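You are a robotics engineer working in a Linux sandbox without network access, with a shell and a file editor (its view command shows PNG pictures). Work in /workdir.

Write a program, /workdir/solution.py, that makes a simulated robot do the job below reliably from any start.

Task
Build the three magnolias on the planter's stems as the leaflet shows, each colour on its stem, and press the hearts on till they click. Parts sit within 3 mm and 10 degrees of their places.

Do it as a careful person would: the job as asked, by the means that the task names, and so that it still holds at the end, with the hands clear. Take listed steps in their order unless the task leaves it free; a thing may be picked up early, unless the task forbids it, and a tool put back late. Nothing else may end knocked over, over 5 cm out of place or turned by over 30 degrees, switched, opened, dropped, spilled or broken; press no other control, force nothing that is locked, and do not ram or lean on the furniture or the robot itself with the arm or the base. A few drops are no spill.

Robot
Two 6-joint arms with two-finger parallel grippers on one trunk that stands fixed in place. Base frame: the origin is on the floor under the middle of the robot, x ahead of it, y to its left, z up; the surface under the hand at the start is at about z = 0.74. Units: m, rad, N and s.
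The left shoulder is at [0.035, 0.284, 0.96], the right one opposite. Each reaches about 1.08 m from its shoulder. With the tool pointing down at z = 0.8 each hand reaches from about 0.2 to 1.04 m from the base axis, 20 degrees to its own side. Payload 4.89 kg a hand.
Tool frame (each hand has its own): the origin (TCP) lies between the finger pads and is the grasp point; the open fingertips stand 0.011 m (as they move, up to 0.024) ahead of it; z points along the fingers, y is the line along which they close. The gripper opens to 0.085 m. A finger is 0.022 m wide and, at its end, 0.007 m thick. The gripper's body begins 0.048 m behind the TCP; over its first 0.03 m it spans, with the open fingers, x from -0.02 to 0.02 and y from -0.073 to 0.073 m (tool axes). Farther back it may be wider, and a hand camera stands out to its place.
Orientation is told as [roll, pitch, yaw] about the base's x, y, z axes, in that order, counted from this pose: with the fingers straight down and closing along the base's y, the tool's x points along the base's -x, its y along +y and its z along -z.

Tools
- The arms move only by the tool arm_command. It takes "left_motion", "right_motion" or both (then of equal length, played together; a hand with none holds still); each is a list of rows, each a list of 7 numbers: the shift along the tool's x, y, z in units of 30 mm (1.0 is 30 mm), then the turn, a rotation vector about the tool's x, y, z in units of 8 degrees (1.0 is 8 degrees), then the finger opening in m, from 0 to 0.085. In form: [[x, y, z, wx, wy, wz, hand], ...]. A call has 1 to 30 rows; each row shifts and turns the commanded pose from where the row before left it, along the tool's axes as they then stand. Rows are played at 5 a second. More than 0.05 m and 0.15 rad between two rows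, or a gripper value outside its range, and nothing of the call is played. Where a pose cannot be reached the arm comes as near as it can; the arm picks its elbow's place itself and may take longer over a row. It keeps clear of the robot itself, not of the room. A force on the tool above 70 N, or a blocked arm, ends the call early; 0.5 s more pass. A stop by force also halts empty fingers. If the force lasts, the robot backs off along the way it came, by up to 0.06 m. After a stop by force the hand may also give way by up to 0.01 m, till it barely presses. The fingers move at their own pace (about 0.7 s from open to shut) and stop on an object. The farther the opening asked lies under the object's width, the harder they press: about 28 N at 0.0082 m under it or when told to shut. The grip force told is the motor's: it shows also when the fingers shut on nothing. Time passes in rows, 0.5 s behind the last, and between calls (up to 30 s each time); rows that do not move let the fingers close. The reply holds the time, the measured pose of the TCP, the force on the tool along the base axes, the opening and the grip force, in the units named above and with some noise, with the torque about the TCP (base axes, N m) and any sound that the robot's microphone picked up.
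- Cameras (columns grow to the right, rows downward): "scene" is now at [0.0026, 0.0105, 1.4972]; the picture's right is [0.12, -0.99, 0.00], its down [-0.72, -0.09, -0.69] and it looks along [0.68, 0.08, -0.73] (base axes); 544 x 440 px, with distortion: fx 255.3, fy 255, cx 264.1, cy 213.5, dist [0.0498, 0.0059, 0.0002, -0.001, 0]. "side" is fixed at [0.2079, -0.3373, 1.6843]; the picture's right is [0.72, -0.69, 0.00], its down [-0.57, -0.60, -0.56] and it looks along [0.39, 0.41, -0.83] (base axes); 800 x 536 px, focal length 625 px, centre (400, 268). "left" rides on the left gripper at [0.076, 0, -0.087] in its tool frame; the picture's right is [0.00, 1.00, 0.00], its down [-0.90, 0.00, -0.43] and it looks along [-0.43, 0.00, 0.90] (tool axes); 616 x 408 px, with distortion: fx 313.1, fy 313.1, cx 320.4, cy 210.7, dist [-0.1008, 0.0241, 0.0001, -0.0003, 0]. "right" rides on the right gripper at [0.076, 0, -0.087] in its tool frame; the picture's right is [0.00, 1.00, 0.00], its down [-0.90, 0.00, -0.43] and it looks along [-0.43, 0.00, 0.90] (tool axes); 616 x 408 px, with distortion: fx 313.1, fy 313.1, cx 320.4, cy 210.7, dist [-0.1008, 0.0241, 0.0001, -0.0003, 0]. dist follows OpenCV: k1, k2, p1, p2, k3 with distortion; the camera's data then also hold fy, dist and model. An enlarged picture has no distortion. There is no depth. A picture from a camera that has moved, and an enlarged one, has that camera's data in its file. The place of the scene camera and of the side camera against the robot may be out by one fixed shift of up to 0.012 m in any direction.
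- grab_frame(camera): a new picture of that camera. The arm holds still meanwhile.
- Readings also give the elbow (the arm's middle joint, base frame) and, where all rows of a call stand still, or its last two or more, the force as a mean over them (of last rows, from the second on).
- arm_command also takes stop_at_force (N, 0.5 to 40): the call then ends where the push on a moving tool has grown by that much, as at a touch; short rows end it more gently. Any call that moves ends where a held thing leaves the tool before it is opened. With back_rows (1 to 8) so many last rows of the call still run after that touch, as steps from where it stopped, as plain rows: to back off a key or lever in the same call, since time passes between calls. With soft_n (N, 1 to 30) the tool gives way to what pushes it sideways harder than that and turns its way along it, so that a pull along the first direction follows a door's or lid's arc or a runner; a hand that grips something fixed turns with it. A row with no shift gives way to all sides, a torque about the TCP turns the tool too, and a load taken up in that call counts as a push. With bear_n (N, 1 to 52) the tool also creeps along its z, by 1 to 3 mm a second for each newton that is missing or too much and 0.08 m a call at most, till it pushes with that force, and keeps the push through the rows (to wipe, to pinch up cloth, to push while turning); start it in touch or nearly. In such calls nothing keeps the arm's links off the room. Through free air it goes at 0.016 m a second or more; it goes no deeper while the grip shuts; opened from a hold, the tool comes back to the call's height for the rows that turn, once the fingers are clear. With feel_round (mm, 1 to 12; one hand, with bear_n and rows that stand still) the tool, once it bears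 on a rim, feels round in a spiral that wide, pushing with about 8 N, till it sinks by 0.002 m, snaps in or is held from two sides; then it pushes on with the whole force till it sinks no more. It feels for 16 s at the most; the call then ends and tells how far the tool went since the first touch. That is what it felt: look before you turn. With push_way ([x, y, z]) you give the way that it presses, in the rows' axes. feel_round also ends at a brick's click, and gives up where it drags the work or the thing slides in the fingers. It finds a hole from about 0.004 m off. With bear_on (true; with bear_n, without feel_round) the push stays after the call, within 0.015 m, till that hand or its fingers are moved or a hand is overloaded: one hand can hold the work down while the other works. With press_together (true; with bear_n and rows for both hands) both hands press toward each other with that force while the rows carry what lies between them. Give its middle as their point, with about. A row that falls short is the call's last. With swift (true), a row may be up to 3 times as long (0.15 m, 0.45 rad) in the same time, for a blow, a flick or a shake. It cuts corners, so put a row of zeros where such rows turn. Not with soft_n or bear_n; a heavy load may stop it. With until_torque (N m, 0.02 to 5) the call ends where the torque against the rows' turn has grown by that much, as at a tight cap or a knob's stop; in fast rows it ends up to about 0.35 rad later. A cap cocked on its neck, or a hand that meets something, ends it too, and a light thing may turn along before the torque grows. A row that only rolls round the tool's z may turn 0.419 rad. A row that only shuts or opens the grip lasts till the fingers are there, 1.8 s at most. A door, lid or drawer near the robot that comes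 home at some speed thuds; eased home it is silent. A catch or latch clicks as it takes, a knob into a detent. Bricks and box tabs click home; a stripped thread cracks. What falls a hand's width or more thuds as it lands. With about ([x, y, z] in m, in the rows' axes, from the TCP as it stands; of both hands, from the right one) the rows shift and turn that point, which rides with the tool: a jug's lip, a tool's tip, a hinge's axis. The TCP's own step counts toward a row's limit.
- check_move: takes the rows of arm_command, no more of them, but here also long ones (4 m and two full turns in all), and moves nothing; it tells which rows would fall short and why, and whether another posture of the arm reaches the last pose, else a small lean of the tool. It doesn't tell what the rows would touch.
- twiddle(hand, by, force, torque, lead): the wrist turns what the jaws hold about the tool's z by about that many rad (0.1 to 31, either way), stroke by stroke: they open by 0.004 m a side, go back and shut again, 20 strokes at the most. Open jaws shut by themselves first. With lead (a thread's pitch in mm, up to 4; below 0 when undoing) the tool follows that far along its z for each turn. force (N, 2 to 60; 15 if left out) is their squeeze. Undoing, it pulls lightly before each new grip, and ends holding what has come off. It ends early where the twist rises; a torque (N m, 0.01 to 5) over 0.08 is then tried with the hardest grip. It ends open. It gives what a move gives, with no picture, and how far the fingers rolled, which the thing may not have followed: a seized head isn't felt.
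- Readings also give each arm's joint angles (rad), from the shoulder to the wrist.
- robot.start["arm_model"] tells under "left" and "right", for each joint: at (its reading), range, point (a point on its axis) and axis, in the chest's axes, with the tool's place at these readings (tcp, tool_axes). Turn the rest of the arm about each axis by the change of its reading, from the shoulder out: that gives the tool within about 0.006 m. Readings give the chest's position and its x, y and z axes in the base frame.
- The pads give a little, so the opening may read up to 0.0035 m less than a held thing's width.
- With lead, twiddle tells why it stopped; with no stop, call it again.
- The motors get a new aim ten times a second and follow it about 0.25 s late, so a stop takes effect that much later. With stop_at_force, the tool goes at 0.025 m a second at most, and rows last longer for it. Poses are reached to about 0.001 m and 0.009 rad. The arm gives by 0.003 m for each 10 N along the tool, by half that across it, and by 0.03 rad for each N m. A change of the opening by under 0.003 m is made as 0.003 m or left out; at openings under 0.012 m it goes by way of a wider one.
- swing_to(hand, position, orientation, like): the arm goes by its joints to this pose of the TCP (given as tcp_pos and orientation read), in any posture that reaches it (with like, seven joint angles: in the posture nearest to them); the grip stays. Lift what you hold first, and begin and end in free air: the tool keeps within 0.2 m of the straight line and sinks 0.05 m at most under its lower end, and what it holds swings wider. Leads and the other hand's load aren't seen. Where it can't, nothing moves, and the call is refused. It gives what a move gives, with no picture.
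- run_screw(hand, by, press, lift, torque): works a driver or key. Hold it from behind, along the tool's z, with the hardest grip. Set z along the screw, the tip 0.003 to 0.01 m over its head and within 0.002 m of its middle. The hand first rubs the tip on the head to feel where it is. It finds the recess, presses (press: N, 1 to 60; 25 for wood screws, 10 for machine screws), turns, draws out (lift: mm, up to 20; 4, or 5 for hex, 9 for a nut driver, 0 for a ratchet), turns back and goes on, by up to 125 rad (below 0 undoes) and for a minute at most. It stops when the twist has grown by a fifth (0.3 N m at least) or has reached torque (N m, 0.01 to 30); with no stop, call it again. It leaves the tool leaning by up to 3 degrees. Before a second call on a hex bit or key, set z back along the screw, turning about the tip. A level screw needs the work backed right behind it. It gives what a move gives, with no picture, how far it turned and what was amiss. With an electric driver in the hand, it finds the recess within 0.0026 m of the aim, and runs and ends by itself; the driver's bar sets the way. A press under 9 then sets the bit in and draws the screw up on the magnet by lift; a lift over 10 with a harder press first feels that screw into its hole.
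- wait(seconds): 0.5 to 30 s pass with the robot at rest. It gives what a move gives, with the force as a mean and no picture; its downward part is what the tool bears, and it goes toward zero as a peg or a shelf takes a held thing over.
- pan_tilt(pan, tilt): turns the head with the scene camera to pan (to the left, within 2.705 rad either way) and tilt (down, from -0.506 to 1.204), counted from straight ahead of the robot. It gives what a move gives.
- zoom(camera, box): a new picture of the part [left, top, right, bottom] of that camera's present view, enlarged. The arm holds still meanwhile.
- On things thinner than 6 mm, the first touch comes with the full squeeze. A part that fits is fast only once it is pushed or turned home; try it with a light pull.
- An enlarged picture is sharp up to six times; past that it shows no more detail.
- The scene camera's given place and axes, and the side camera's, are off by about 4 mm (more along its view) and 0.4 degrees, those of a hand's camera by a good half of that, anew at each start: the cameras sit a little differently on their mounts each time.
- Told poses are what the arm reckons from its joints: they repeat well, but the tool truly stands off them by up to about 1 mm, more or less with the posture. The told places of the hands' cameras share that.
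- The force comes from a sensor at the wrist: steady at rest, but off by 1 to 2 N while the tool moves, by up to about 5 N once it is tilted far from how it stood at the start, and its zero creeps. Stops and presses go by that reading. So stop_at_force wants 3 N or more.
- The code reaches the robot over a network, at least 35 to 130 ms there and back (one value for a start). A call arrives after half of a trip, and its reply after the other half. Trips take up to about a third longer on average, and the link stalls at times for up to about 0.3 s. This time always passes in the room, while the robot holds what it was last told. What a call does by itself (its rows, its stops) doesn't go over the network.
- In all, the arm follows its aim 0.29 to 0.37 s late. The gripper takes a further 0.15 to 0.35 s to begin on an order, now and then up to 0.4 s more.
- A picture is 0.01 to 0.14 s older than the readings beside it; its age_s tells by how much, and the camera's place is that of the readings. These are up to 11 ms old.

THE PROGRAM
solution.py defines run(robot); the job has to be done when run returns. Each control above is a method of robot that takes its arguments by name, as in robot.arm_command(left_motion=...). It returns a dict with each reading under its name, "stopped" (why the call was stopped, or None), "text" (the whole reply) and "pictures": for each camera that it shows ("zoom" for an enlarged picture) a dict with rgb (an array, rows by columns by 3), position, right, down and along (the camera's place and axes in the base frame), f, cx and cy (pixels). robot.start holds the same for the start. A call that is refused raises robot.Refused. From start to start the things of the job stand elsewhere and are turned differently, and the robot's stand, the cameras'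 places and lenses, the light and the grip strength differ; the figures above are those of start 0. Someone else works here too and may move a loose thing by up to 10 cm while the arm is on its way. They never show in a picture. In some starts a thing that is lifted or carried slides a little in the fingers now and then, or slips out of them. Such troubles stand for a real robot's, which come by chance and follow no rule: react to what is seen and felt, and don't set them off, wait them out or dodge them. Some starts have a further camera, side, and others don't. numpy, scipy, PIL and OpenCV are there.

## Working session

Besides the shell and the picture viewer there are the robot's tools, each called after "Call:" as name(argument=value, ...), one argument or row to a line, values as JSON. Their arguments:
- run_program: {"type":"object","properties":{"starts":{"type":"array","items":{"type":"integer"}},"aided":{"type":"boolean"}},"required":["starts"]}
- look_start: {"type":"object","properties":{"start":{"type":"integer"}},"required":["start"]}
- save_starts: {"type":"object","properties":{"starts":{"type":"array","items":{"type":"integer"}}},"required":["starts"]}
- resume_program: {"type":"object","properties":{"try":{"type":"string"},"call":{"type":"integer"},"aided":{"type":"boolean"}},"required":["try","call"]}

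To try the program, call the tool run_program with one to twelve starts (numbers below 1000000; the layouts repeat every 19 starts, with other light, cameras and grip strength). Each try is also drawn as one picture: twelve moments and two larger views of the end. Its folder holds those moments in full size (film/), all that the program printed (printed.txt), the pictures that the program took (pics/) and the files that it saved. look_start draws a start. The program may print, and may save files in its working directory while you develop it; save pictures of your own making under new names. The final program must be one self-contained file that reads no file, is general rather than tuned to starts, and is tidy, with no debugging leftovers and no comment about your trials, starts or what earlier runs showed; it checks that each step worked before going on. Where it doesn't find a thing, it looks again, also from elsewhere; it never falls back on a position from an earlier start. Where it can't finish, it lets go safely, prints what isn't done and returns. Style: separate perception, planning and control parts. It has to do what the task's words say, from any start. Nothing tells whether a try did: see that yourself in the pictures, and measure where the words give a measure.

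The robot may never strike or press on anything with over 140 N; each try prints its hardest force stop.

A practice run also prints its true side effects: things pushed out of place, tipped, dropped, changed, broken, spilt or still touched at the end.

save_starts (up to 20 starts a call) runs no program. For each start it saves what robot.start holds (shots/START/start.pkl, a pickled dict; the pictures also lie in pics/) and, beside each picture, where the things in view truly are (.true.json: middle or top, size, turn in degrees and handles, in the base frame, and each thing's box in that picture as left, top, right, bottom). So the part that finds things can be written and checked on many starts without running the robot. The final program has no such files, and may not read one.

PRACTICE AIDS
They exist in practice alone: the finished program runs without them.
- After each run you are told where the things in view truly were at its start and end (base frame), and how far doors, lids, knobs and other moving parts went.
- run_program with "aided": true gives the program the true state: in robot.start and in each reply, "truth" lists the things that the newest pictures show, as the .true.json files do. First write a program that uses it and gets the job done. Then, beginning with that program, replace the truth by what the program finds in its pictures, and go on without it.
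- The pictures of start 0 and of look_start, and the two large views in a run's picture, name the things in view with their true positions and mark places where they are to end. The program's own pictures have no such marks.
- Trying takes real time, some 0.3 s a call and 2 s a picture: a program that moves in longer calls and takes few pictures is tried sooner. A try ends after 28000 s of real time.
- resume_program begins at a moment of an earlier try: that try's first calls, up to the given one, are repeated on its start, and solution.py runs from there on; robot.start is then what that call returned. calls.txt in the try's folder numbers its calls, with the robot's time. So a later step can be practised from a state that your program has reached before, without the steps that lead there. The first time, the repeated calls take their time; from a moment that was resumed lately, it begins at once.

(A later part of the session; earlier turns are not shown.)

```bash
cd /workdir && ls && wc -l src/*.py && cat src/h_job.py
```

```text
_all.py
cases.py
collect.py
data.py
dev_montage.py
devlib.py
drops.py
e1.py
e2.py
e3.py
e4.py
e5.py
e6.py
ev.py
geo.py
harness.py
inhand.py
judge.py
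lg.py
lib.py
mk.sh
mkdev.sh
pics
pm.py
replay.py
runs
shots
slides.py
solution.py
src
src_v1
src_v2
start0
sub.py
t1.py
t10.py
t11.py
t12.py
t13.py
t14.py
t15.py
t16.py
t17.py
t18.py
t19.py
t2.py
t3.py
t4.py
t5.py
t6.py
t7.py
t8.py
t9.py
tr.py
v
   19 src/a_head.py
  114 src/b_kit.py
  119 src/c_geom.py
  330 src/d_see.py
   91 src/d_stray.py
  170 src/d_survey.py
   42 src/e0_body.py
   42 src/e_kin.py
  364 src/f_plan.py
  236 src/g_ctl.py
  372 src/h_job.py
 1899 total


# ======================================================================================
# The job
# ======================================================================================

LOOK_DISTANCE = 0.07
SURVEY_HEIGHT = TABLE + 0.36
REST = {"left": (0.45, 0.57), "right": (0.45, -0.57)}
SURVEY = (("right", (0.52, -0.18), 0), ("right", (0.79, -0.18), 0), ("left", (0.52, 0.52), 0),
          ("left", (0.79, 0.52), 0), ("left", (0.79, 0.18), 0), ("left", (0.52, 0.18), 0))
WIDER_SURVEY = (("right", (0.75, -0.45), 0), ("right", (0.5, -0.4), -60), ("right", (0.72, -0.02), 90),
                ("left", (0.86, 0.3), -90), ("left", (0.66, 0.75), 0), ("left", (0.42, 0.15), 0))
MOVES_PER_PART = 14
TURN_TOLERANCE = 4 * DEG


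@dataclass
class Load:
    """A part in a hand, or about to be taken."""
    arm: Arm
    part: Part
    grip: Grip


class Job:
    def __init__(self, robot):
        self.arms = {name: Arm(robot, name) for name in ("left", "right")}
        self.resting = set()
        self.scene = self.planner = None
        self.load = None
        self.counted = 0        # how many parts the last survey accounted for
        self.mishaps = 0

    # ---- getting about

    def go(self, arm, goal, opening=None, without=None):
        """Brings a hand to a pose by a free way, with the other arm out of it."""
        for other in self.arms.values():
            if other is not arm:
                self.rest(other)
        self.move_alone(arm, goal, opening, without)
        self.resting.discard(arm)

    def move_alone(self, arm, goal, opening=None, without=None):
        way = [arm.aim, goal]
        if self.scene:
            load, without = (self.load.grip.spheres(), self.load.part) if self.load else (None, without)
            widest = np.clip(max(arm.gap, opening or 0), 0.015, WIDE_OPEN)
            way = self.planner.route(arm.name, arm.aim, goal, widest, load, without)
            if way is None:
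                raise Mishap(f"there is no free way for the {arm.name} arm")
        arm.travel(way[1:], opening)

    def rest(self, arm):
        if arm not in self.resting:
            self.move_alone(arm, np.array([*REST[arm.name], SURVEY_HEIGHT, 0, 0, 0]))
            self.resting.add(arm)

    def go_to_look(self, arm, pose, without=None):
        """Opens the hand wide only on arrival, unless there is room for it all the way."""
        try:
            self.go(arm, pose, WIDE_OPEN, without)
        except Mishap:
            if arm.reply["stopped"]:
                raise
            self.go(arm, pose, None, without)
            arm.set_fingers(WIDE_OPEN)

    # ---- looking

    def survey(self, stations):
        """Pictures of the table from high above, each with the arm that took it."""
        shots = []
        for name, (x, y), yaw in stations:
            arm = self.arms[name]
            self.go_to_look(arm, np.array([x, y, SURVEY_HEIGHT, 0, 0, yaw * DEG]))
            shots.append((arm, tool_axes(arm.pose), arm.shot()))
        return shots

    def take_stock(self, pictures):
        """Makes the scene anew from pictures. False if they do not show the planter."""
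        built = self.scene.built if self.scene else set()
        planter = find_planter(pictures, self.scene.planter if built else None)
        if planter is None:
            return False
        scene = Scene(planter, find_leaflet(pictures, planter), built=built)
        pictures = [scene.mask_fixtures(picture) for picture in pictures]
        seen = merged([part for picture in pictures for part in find_parts(picture)])
        for kind in STEPS:
            scene.parts += [part for part in seen if part.kind is kind][:len(STEMS)]
        scene.map_table(pictures)
        self.scene = scene
        self.planner = Planner(scene, {name: arm.reach for name, arm in self.arms.items()})
        return True

    def look_round(self):
        """Surveys the table, from more places if something is missing."""
        shots = self.survey(SURVEY)
        if not self.take_stock([shot[2] for shot in shots]) or self.scene.count < len(ALL_BUILT):
            shots += self.survey(WIDER_SURVEY)
            if not self.take_stock([shot[2] for shot in shots]):
                raise Mishap("the planter is not to be seen")
        self.counted = self.scene.count
        return shots

    def look_at(self, arm, part, like):
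        """Looks at a loose part from close by and notes where it is. False if it has moved."""
        before = copy(part)
        for distance in (LOOK_DISTANCE, 0.22):
            poses = self.planner.look_poses(arm.name, part.middle, distance, like, without=part)
            if poses is None:
                continue
            self.go_to_look(arm, poses[0])
            others = [other for other in self.scene.parts if other is not part]
            found = [seen for seen in find_parts(self.scene.mask_fixtures(arm.shot()), (part.kind,))
                     if seen.colour == part.colour and all(spacing(seen.middle, o.middle) > 0.015 for o in others)]
            if found:
                seen = min(found, key=lambda seen: spacing(seen.middle, part.middle))
                break
        else:
            self.scene.parts.remove(part)
            raise Mishap(f"the {part.kind.name} is not where it was")
        near = distance == LOOK_DISTANCE and spacing(seen.middle, before.middle) < 0.015
        if near and part.kind is HEART:
            seen = fit_heart(Picture(arm.close_up(seen.middle, 3.0), []), seen.middle)
        elif near:
            seen.foot = locate_hub(arm.close_up(seen.foot + UP * HUB_HEIGHT), seen.foot + UP * HUB_HEIGHT,
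                                   4 * MM)[0] - UP * HUB_HEIGHT
        period = 2 * np.pi / max(part.kind.petals, 1)
        turned = wrap(seen.turn - before.turn, period) if seen.lying or part.kind.petals else 0.0
        same_stance = abs(seen.axes[2, 2] - before.axes[2, 2]) < 0.3
        part.foot, part.axes = seen.foot, turn_about_z(turned) @ part.axes if same_stance else seen.axes
        return near and same_stance and abs(turned) < 12 * DEG

    def calibrate(self, arm):
        """Measures how the hand's camera really sits, by looking at one hub from several sides."""
        def stations(ring):
            bearing = arm.reach.bearing(ring.foot)
            return np.array([pose_at(ring.foot + UP * HUB_HEIGHT, bearing + turn * DEG, 0, (0, shift, LOOK_DISTANCE))
                             for turn, shift in ((-70, 0), (70, -0.03), (70, 0.03))])

        def suits(ring):
            return Obstacles(self.scene).clearance(arm.reach, stations(ring), WIDE_OPEN).min() > 0.015

        for _ in range(4):
            rings = [part for part in self.scene.parts if part.kind in (LEAF, LARGE) and suits(part)]
            if not rings:
                return
            ring = min(rings, key=lambda part: (part.colour == "white", spacing(part.foot, self.scene.seat(LEAF, STEMS[1]))))
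            try:
                if not self.look_at(arm, ring, stations(ring)[0]):
                    continue
                views, places, tools = [], [], []
                for pose in stations(ring):
                    self.go_to_look(arm, pose)
                    views.append(arm.close_up(ring.foot + UP * HUB_HEIGHT))
                    places.append(locate_hub(views[-1], ring.foot + UP * HUB_HEIGHT, 11 * MM)[0])
                    tools.append(tool_axes(arm.pose))
            except Mishap as mishap:
                self.recover(mishap)
                continue
            error, misfit = camera_error(views, places, tools)
            if misfit < 0.4 * MM and np.linalg.norm(error) < 0.012:
                arm.camera_error = arm.camera_error + error
                return

    def measure_pin(self, arm, stem, like):
        """Finds the tip of a stem's pin from two close looks, and corrects the planter's site by it."""
        for within in (5 * MM, 12 * MM):
            guess = self.scene.seat(LEAF, stem) + UP * PIN_LENGTH
            poses = self.planner.look_poses(arm.name, guess, LOOK_DISTANCE, like, (-0.025, 0.025), stem)
            if poses is None:
                break
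            views = []
            for pose in poses:
                self.go_to_look(arm, pose)
                views.append(arm.close_up(guess))
            stack = HUB_HEIGHT * sum(on is stem for _, on in self.scene.built)
            places, edges = zip(*(locate_tip(view, guess, stack, within) for view in views))
            tip, miss = meeting_point(views, places)
            if miss < 0.6 * MM and abs(tip[2] - stem.top) < 2.5 * MM and min(edges) > 1.15:
                planter, shift = self.scene.planter, (tip + np.mean(places, 0)) / 2 - guess
                self.scene.planter = replace(planter, x=planter.x + shift[0], y=planter.y + shift[1])
                return
        self.look_round()
        raise Mishap(f"the pin of the {stem.colour} flower's stem was not made out")

    def inspect(self, arm, kind, stem):
        """Looks at a stem. Returns how far the part on it is turned from its place; None if it is not on."""
        foot = self.scene.seat(kind, stem)
        poses = self.planner.look_poses(arm.name, np.r_[foot[:2], stem.top], LOOK_DISTANCE, arm.aim, without=stem)
        if poses is not None:
            self.go_to_look(arm, poses[0])
        if kind is HEART:
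            return 0.0 if shows_heart(arm.shot(), foot) else None
        view = arm.close_up(foot + UP * HUB_HEIGHT, 1.8)
        turn, distinct = mounted_turn(view, kind, foot)
        if distinct < 0.8 and spacing(locate_hub(view, foot + UP * HUB_HEIGHT, 7 * MM)[0], foot) > 2.5 * MM:
            return None
        return wrap(turn - self.scene.turn_on(kind, stem), 2 * np.pi / kind.petals)

    # ---- handling

    def carry_out(self, part, move):
        """Makes a move, unless a last look shows that it has to be planned again."""
        arm, grip, stem = self.arms[move.arm], move.grip, move.stem
        if stem:
            self.measure_pin(arm, stem, grip.pose_for(move.foot, move.axes, arm.reach))
        if not self.look_at(arm, part, grip.pose_for(part.foot, part.axes, arm.reach)):
            return
        self.go(arm, shifted(grip.pose_for(part.foot, part.axes, arm.reach), UP * PICK_LIFT), grip.opening, part)
        self.load = Load(arm, part, grip)
        self.load.grip = grasp(arm, part, grip)
        if stem:
            self.mount(move)
        else:
            self.put_down(move)

    def carry_to(self, foot, axes):
        arm, grip = self.load.arm, self.load.grip
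        if arm.holds_something:
            self.go(arm, grip.pose_for(foot, axes, arm.reach))
        if not arm.holds_something:
            raise Mishap(f"the {grip.kind.name} has left the fingers")

    def put_down(self, move):
        arm, part, grip = self.load.arm, self.load.part, self.load.grip
        self.carry_to(move.foot + UP * PICK_LIFT, move.axes)
        set_down(arm, grip, move.foot[2])
        part.foot, part.axes, self.load = move.foot, move.axes, None

    def mount(self, move):
        """Brings the held part to its seat on a stem, lets go, and sees that it sits as it should."""
        arm, part, grip, stem = self.load.arm, self.load.part, self.load.grip, move.stem
        tip = np.r_[self.scene.seat(part.kind, stem)[:2], stem.top]
        try:
            self.carry_to(tip + UP * STEM_LIFT, move.axes)
            lower_part(arm, grip, stem.top + 4 * MM, stem.top + 4 * MM, TOUCH)
            arm.trim(grip.foot, tip)
            if part.kind is not HEART:
                thread(arm, grip, stem)
            seat_and_let_go(arm, grip, stem)
            seated = True
        except Mishap:
            if arm.holds_something or spacing(arm.pose, tip) > 0.04:
                raise
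            let_go(arm, grip, max(stem.top + 0.07 - arm.aim[2], 0.01))
            seated = False
        self.load = None
        self.scene.parts.remove(part)
        self.settle(arm, move, seated)

    def settle(self, arm, move, seated):
        """Looks at a part on its stem, and takes it again while it is loose or turned wrongly."""
        kind, stem = move.grip.kind, move.stem
        self.scene.built.add((kind, stem))
        for _ in range(5):
            error = self.inspect(arm, kind, stem)
            if error is None:
                self.scene.built.remove((kind, stem))
                raise Mishap(f"the {kind.name} is not on its stem")
            if seated and abs(error) < TURN_TOLERANCE:
                return
            stroke = np.clip(error, -20 * DEG, 20 * DEG)
            foot = self.scene.seat(kind, stem) + UP * (6 * MM if kind is HEART else 0)
            pose = move.grip.pose_for(foot, turn_about_z(stroke / 2) @ move.axes, arm.reach)
            self.go(arm, shifted(pose, UP * (stem.top - foot[2] + STEM_LIFT)), move.grip.opening, stem)
            seated = reseat(arm, move.grip, stem, foot, -stroke)

    def recover(self, mishap):
        """After a mishap: sets down what a hand still holds, and looks for whatever is not accounted for."""
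        print(f"Trying again: {mishap}.")
        for _ in range(4):
            if self.load:
                self.unload()
        if self.load:
            raise Mishap(f"there is nowhere to put the {self.load.part.kind.name}")
        self.mishaps += 1
        if self.mishaps % 3 == 0 or self.scene.count < self.counted:
            self.look_round()

    def unload(self):
        arm, part, grip = self.load.arm, self.load.part, self.load.grip
        if not arm.holds_something and arm.opening == 0:
            self.scene.parts.remove(part)
            arm.set_fingers(grip.opening)
        on_pins = [stem.top + 0.06 - arm.aim[2] for stem in STEMS if spacing(arm.aim, self.scene.seat(LEAF, stem)) < 0.03]
        arm.rise(max([0.02, *on_pins]))
        if arm.opening > 0:
            self.load = None
        elif move := self.planner.put_away(arm.name, part, grip):
            try:
                self.put_down(move)
            except Mishap:
                self.scene.usable &= np.linalg.norm(CELLS - move.foot[:2], axis=2) > 0.06

    def part_for(self, kind, stem):
        """The loose part that is to go on a stem next; the table is searched if none is known."""
        for searched in (False, True):
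            parts = [part for part in self.scene.parts
                     if part.kind is kind and (kind in (LEAF, HEART) or part.colour == stem.colour)]
            if parts:
                return min(parts, key=lambda part: (-round(part.axes[2, 2]), spacing(part.foot, self.scene.seat(kind, stem))))
            if not searched:
                self.look_round()
        return None

    def build(self, kind, stem):
        """Gets one part onto its stem. False if that cannot be done."""
        self.mishaps = 0
        for _ in range(MOVES_PER_PART):
            try:
                part = self.part_for(kind, stem)
                move = part and self.planner.next_move(part, stem)
                if move is None:
                    return False
                self.carry_out(part, move)
            except Mishap as mishap:
                self.recover(mishap)
            if (kind, stem) in self.scene.built:
                return True
        return False

    def clear_round_planter(self):
        """Moves aside the parts that the flowers would be in the way of later."""
        for _ in range(8):
            part = next((p for p in self.scene.parts if p.kind is not LEAF and self.planner.is_hemmed_in(p)), None)
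            move = part and self.planner.move_aside(part)
            if move is None:
                return
            try:
                self.carry_out(part, move)
            except Mishap as mishap:
                self.recover(mishap)

    def do(self):
        shots = self.look_round()
        for arm in self.arms.values():
            self.calibrate(arm)
        for arm, tool, picture in shots:
            picture.view.position += tool @ arm.camera_error
        self.scene.planter = fit_planter([shot[2] for shot in shots], astuple(self.scene.planter))[0]
        self.clear_round_planter()
        stems = STEMS
        for kind in STEPS:
            stems = [stem for stem in stems if self.build(kind, stem)]

    def finish(self):
        """Lets go, takes the hands away and tells what is not done."""
        if self.load:
            self.load.arm.lower(TABLE + 0.02, TABLE + 0.04)
            let_go(self.load.arm, self.load.grip, PICK_LIFT)
            self.load = None
        for arm in self.arms.values():
            try:
                self.rest(arm)
            except Mishap as mishap:
                print(f"The {arm.name} arm stays where it is: {mishap}.")
        built = self.scene.built if self.scene else ()
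        missing = [f"{kind.name} of the {stem.colour} flower" for kind in STEPS for stem in STEMS
                   if (kind, stem) not in built]
        print("Not done: " + ", ".join(missing) + "." if missing else "All three magnolias are built.")


def run(robot):
    job = Job(robot)
    try:
        job.do()
    except (Mishap, robot.Refused) as trouble:
        print(f"Giving up: {trouble}.")
    job.finish()
```

```bash
cd /workdir && cat src/a_head.py src/b_kit.py src/c_geom.py src/d_stray.py
```

```text
"""Build three magnolias on the planter's stems, as the leaflet shows.

The file has five parts: the kit's data, geometry, perception, planning and control; the job
at the end puts them together. Lengths are in metres, angles in radians, places in the base frame.
"""
from copy import copy
from dataclasses import astuple, dataclass, field, replace
from functools import partial

import cv2
import numpy as np
from scipy import ndimage
from scipy.spatial import ConvexHull
from scipy.spatial.transform import Rotation

MM = 0.001
DEG = np.pi / 180
UP = np.array([0.0, 0.0, 1.0])



# ======================================================================================
# The kit, and the plan on its leaflet
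# ======================================================================================
# A part's frame has its origin in the middle of the part's foot, z along the bore and x along a
# petal. The planter's frame has x along the row of stems, from the short one to the medium one.

TABLE = 0.74
PLANTER_SIZE = np.array([0.32, 0.08, 0.052])
GRASS_SIZE = np.array([0.308, 0.068, 0.051])
LEAFLET_WIDTH, LEAFLET_HEIGHT, LEAFLET_DEPTH, LEAFLET_LEAN = 0.42, 0.265, 0.195, 27 * DEG
PIN_LENGTH, PIN_RADIUS = 44 * MM, 2.55 * MM
HUB_HEIGHT, HUB_RADIUS, BORE_RADIUS = 12 * MM, 7.6 * MM, 2.9 * MM
CUP_HEIGHT = 11.5 * MM
HEART_STANCES = np.array([0, 90, 122, 180]) * DEG     # on its foot, its side, its dome's flank, its head


@dataclass(frozen=True)
class Kind:
    """One of the four sorts of parts."""
    name: str
    seat: float             # height of its foot over the stem's collar
    radius: float
    height: float
    finger_height: float    # how high over its foot the fingertips hold it
    opening: float          # how far the fingers stand open around it
    petals: int = 0
    petal: tuple = ()       # half width, skew, bluntness, rise and curl of a petal
    turns: tuple = (0, 0, 0)    # its turn against the planter on each stem, in degrees


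LEAF = Kind("leaf trio", 0.0, 58.6 * MM, 12 * MM, 4.7 * MM, 21 * MM,
            3, (18.4 * MM, 0.95, 0.83, 6 * MM, 1), (30, 90, 150))
LARGE = Kind("large petal ring", 12 * MM, 53.2 * MM, 23 * MM, 5.5 * MM, 21 * MM,
             6, (20 * MM, 1.26, 0.52, 20 * MM, 2), (0, 10, 20))
SMALL = Kind("small petal ring", 24 * MM, 39.4 * MM, 29 * MM, 6.8 * MM, 20 * MM,
             5, (16 * MM, 1.3, 0.52, 26 * MM, 3), (30.5, 39.5, 48.5))
HEART = Kind("heart", 36 * MM, 8.1 * MM, 22 * MM, 5 * MM, 24 * MM)
STEPS = (LEAF, LARGE, SMALL, HEART)


@dataclass(frozen=True)
class Stem:
    index: int
    colour: str
    along: float            # its place along the planter
    collar: float           # height of its collar

    @property
    def top(self):
        return self.collar + PIN_LENGTH


STEMS = (Stem(0, "pink", -0.125, TABLE + 0.10),
         Stem(1, "white", 0.0, TABLE + 0.17),
         Stem(2, "yellow", 0.125, TABLE + 0.13))


@dataclass(eq=False)
class Part:
    """A part as it was seen last."""
    kind: Kind
    colour: str
    foot: np.ndarray
    axes: np.ndarray
    match: float = 1.0      # how well the picture fitted it

    @property
    def upright(self):
        """Whether it stands on its foot on the bare table."""
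        return self.axes[2, 2] > np.cos(4 * DEG) and self.foot[2] < TABLE + 2.5 * MM

    @property
    def upside_down(self):
        return self.axes[2, 2] < (-0.7 if self.kind is HEART else -0.1)

    @property
    def lying(self):
        return self.kind is HEART and not (self.upright or self.upside_down)

    @property
    def stray(self):
        """Whether it is a ring that leans, lies on something or has turned over."""
        return self.kind is not HEART and not self.upright

    @property
    def way_out(self):
        """The direction from which fingers come at it."""
        return self.axes[:, 2] * (-1 if self.upside_down else 1) if self.stray else UP

    @property
    def middle(self):
        return self.foot + self.axes[:, 2] * self.kind.height / 2

    @property
    def turn(self):
        """Heading of a petal; for a part that lies on its side, of its top."""
        pointer = self.axes[:, 2 if self.lying else 0]
        return np.arctan2(pointer[1], pointer[0])


@dataclass(frozen=True)
class Site:
    """Where something stands on the table, and how it is turned."""
    x: float
    y: float
    turn: float

    def point(self, local):
        return np.asarray(local) @ turn_about_z(self.turn).T + (self.x, self.y, TABLE)

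    def local(self, points):
        return (np.asarray(points) - (self.x, self.y, TABLE)) @ turn_about_z(self.turn)
# ======================================================================================
# Geometry
# ======================================================================================
# A tool pose is six numbers: the TCP, a lean (a level rotation vector) and a yaw. The yaw is not
# wrapped, so that poses can be interpolated without crossing the wrist's stop.

FINGERS_DOWN = np.diag([-1.0, 1.0, -1.0])


def heading(angle):
    return np.array([np.cos(angle), np.sin(angle), 0.0])


def wrap(angle, period=2 * np.pi):
    return (angle + period / 2) % period - period / 2


def unit(vector):
    return vector / np.linalg.norm(vector, axis=-1, keepdims=True)


def spacing(a, b):
    """Level distance between two places."""
    return float(np.hypot(a[0] - b[0], a[1] - b[1]))


def turn_about_z(angle):
    return Rotation.from_rotvec(np.multiply.outer(angle, UP)).as_matrix()


def swing(start, end):
    """The least rotation that turns one direction into another."""
    return Rotation.align_vectors([end], [start])[0].as_matrix()


def tool_axes(pose):
    """The tool's axes, as the columns of a matrix, for one pose or for many."""
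    pose = np.asarray(pose)
    lean = np.stack([pose[..., 3], pose[..., 4], 0 * pose[..., 3]], -1)
    return Rotation.from_rotvec(lean).as_matrix() @ turn_about_z(pose[..., 5]) @ FINGERS_DOWN


def pose_of(tcp, axes, near_yaw):
    """The pose with these tool axes whose yaw lies nearest to near_yaw."""
    hinge = np.cross(-UP, axes[:, 2])
    lean = hinge / np.sinc(np.arccos(np.clip(-axes[2, 2], -1, 1)) / np.pi)
    level = Rotation.from_rotvec(-lean).as_matrix() @ axes @ FINGERS_DOWN
    return np.r_[tcp, lean[:2], near_yaw + wrap(np.arctan2(level[1, 0], level[0, 0]) - near_yaw)]


def pose_at(point, yaw, pitch=0.0, in_tool=(0, 0, 0), roll=0.0):
    """The pose that brings the tool's point in_tool to point.

    A negative pitch points the fingers along the yaw's heading; the camera then lies behind them.
    """
    lean = pitch * heading(yaw + np.pi / 2) + roll * heading(yaw)
    pose = np.r_[point, lean[:2], yaw]
    pose[:3] -= tool_axes(pose) @ np.asarray(in_tool)
    return pose


def shifted(pose, shift):
    return np.r_[pose[:3] + shift, pose[3:]]


def between(waypoints, step, turn):
    """Poses along straight legs through the waypoints, at most step and turn apart."""
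    poses = []
    for a, b in zip(waypoints[:-1], waypoints[1:]):
        change = b - a
        turned = np.linalg.norm(change[3:5]) + abs(change[5])
        count = int(np.ceil(max(np.linalg.norm(change[:3]) / step, turned / turn, 1)))
        poses.extend(a + change * k / count for k in range(1, count + 1))
    return np.array(poses)


class View:
    """A picture together with its camera."""

    def __init__(self, picture, correction=(0, 0, 0)):
        self.rgb = picture["rgb"]
        self.position = np.asarray(picture["position"], float) + correction
        self.axes = np.array([picture["right"], picture["down"], picture["along"]], float)
        self.focal = np.array([picture["f"], picture.get("fy") or picture["f"]])
        self.centre = np.array([picture["cx"], picture["cy"]])
        distortion = picture.get("dist")
        self.distortion = np.zeros(5) if distortion is None else np.asarray(distortion, float)
        self.size = np.array(self.rgb.shape[1::-1])

    def project(self, points):
        """Pixels (column, row) of points; those that the lens cannot see land far outside."""
        local = (np.asarray(points) - self.position) @ self.axes.T
        flat = local[..., :2] / np.maximum(local[..., 2:], 1e-3)
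        x, y = np.clip(flat[..., 0], -2, 2), np.clip(flat[..., 1], -2, 2)
        k1, k2, p1, p2, k3 = self.distortion
        r2 = x * x + y * y
        radial = 1 + r2 * (k1 + r2 * (k2 + r2 * k3))
        bent = np.stack([x * radial + 2 * p1 * x * y + p2 * (r2 + 2 * x * x),
                         y * radial + p1 * (r2 + 2 * y * y) + 2 * p2 * x * y], -1)
        return bent * self.focal + self.centre

    def ray(self, pixel):
        flat = cv2.undistortPoints(((np.asarray(pixel, float) - self.centre) / self.focal).reshape(1, 1, 2),
                                   np.eye(3), self.distortion).ravel()
        return unit(np.r_[flat, 1.0] @ self.axes)

    def on_level(self, pixel, height):
        """The point at this height that the pixel shows."""
        ray = self.ray(pixel)
        return self.position + ray * (height - self.position[2]) / ray[2]

    def inside(self, pixels, margin=0):
        return np.all((pixels >= margin) & (pixels <= self.size - 1 - margin), axis=-1)

    def scale_at(self, point):
        """Pixels per metre at the point's distance."""
        return self.focal[0] / ((np.asarray(point) - self.position) @ self.axes[2])




# ======================================================================================
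# Perception: parts that have fallen and may lie anyhow
# ======================================================================================

def bore_map(picture, colour):
    """How much each pixel looks like the dark bore in a hub's greenish face, amid petals of a colour."""
    light, best = log_colours(picture.view.rgb, 0.7)[2], 0
    for radius in (3, 4, 6, 9):
        ring = cv2.circle(np.zeros((2 * radius + 1,) * 2, np.uint8), (radius, radius), radius, 1)
        greenish = cv2.filter2D(picture.soft["hub"], -1, ring / ring.sum())
        best = np.maximum(best, np.clip(cv2.erode(light, ring) - light, 0, 0.8) * greenish ** 2)
    return soften(best * picture.clear, 1.0) * np.minimum(soften(picture.masks[colour], 18) / 0.25, 1)


def marked_places(pictures, maps, near):
    """The places round one where peaks of the pictures' maps agree, the best first."""
    places = []
    for picture, marks in zip(pictures, maps):
        peaks = np.argwhere((marks == ndimage.maximum_filter(marks, 11)) & (marks > 0.02))
        for row, column in sorted(peaks, key=lambda peak: -marks[tuple(peak)])[:15]:
            points = picture.view.position + np.arange(0.08, 0.65, MM)[:, None] * picture.view.ray((column, row))
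            votes = sum(np.sqrt(sample(other, p.view.project(points)[None])[0]) for p, other in zip(pictures, maps))
            votes *= (points[:, 2] > TABLE) & (points[:, 2] < STEMS[1].top + 0.04)
            places.append((votes.max(), points[np.argmax(votes)]))
    return [place for votes, place in sorted(places, key=lambda place: -place[0])
            if votes > 0 and spacing(place, near) < 0.25]


def all_turns(petals, step):
    """Axes of a ring that is tilted every way, and turned to every place of its petals."""
    index = np.arange(int(4 * np.pi / step ** 2))
    tilts, ways = np.arccos(1 - 2 * (index + 0.5) / len(index)), index * np.pi * (3 - np.sqrt(5))
    return np.concatenate([Rotation.from_euler("ZYZ", np.c_[ways, tilts, turn - ways]).as_matrix()
                           for turn in np.arange(0, 2 * np.pi / petals, step)])


def fit_stray_ring(pictures, kind, colour, face):
    """The ring, tilted any way, that best fits the pictures with the visible face of its hub at a place."""
    edge, normal = OUTLINES[kind][:, 1::2]
    outward = turn_about_z(np.arange(16) * 22.5 * DEG)[:, :, 0]
    toward_cameras = np.mean([picture.view.position for picture in pictures], 0) - face
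    edges = {blur: [Edges(picture.view, face, 0.8 * blur) for picture in pictures] for blur in (MM, 2.5 * MM)}

    def feet(faces, axes):
        return faces - axes[:, :, 2] * HUB_HEIGHT * (axes[:, :, 2] @ toward_cameras > 0)[:, None]

    def score(faces, axes, blur):
        points, normals, radial = (vectors @ axes.transpose(0, 2, 1) for vectors in (edge, normal, outward))
        points, total = points + feet(faces, axes)[:, None], 0.0
        for picture, view in zip(pictures, edges[blur]):
            (inside, seen), (outside, _) = (picture.read(colour, points + side * blur * normals) for side in (-1.5, 1.5))
            total += weighted(2 * inside - outside, seen, len(edge) / 2) + view.strength(points, normals)
            total += view.strength(faces[:, None] + HUB_RADIUS * radial, radial) / 2
        return total / len(pictures)

    def refined(axes, shift, turn):
        def nudged(changes):
            return face + changes[:, 3:] @ np.eye(len(shift), 3), Rotation.from_rotvec(changes[:, :3]).as_matrix() @ axes

        change, match = climb(lambda changes: score(*nudged(changes), MM), np.zeros(3 + len(shift)), [turn] * 3 + shift, 4)
        faces, turned = nudged(change[None])
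        return Part(kind, colour, feet(faces, turned)[0], turned[0], match)

    starts, fits = all_turns(kind.petals, 10 * DEG), []
    scores = np.concatenate([score(face[None], some, 2.5 * MM) for some in np.array_split(starts, 8)])
    for _ in range(8):
        axes = starts[np.argmax(scores)]
        scores[starts[:, :, 2] @ axes[:, 2] > np.cos(20 * DEG)] = -np.inf
        fits.append(refined(axes, [], 4 * DEG))
    return refined(max(fits, key=lambda fit: fit.match).axes, [0.8 * MM] * 3, 2 * DEG)


def find_again(pictures, part, scene):
    """Where a part is now, from pictures of its last place taken from several sides. None if they do not show it."""
    if part.kind is HEART:
        hearts = [heart for picture in pictures for heart in find_parts(scene.mask_fixtures(picture), (HEART,))
                  if all(spacing(heart.middle, other.middle) > 0.015 for other in scene.parts)]
        return max(hearts, key=lambda heart: heart.match, default=None)
    hubs = [other.foot + other.axes[:, 2] * HUB_HEIGHT * (not other.upside_down) for other in scene.parts]
    hubs += [scene.seat(kind, stem) + UP * HUB_HEIGHT for kind, stem in scene.built]
    fits = []
    for place in marked_places(pictures, [bore_map(picture, part.colour) for picture in pictures], part.foot):
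        if len(fits) < 6 and all(np.linalg.norm(place - hub) > 9 * MM for hub in hubs):
            fits.append(fit_stray_ring(pictures, part.kind, part.colour, place))
            hubs.append(place)
    ring = max((fit for fit in fits if fit.match > 2.5), key=lambda fit: fit.match, default=None)
    if ring and ring.upright:
        ring.foot, ring.axes = np.r_[ring.foot[:2], TABLE], turn_about_z(ring.turn)
    return ring
```

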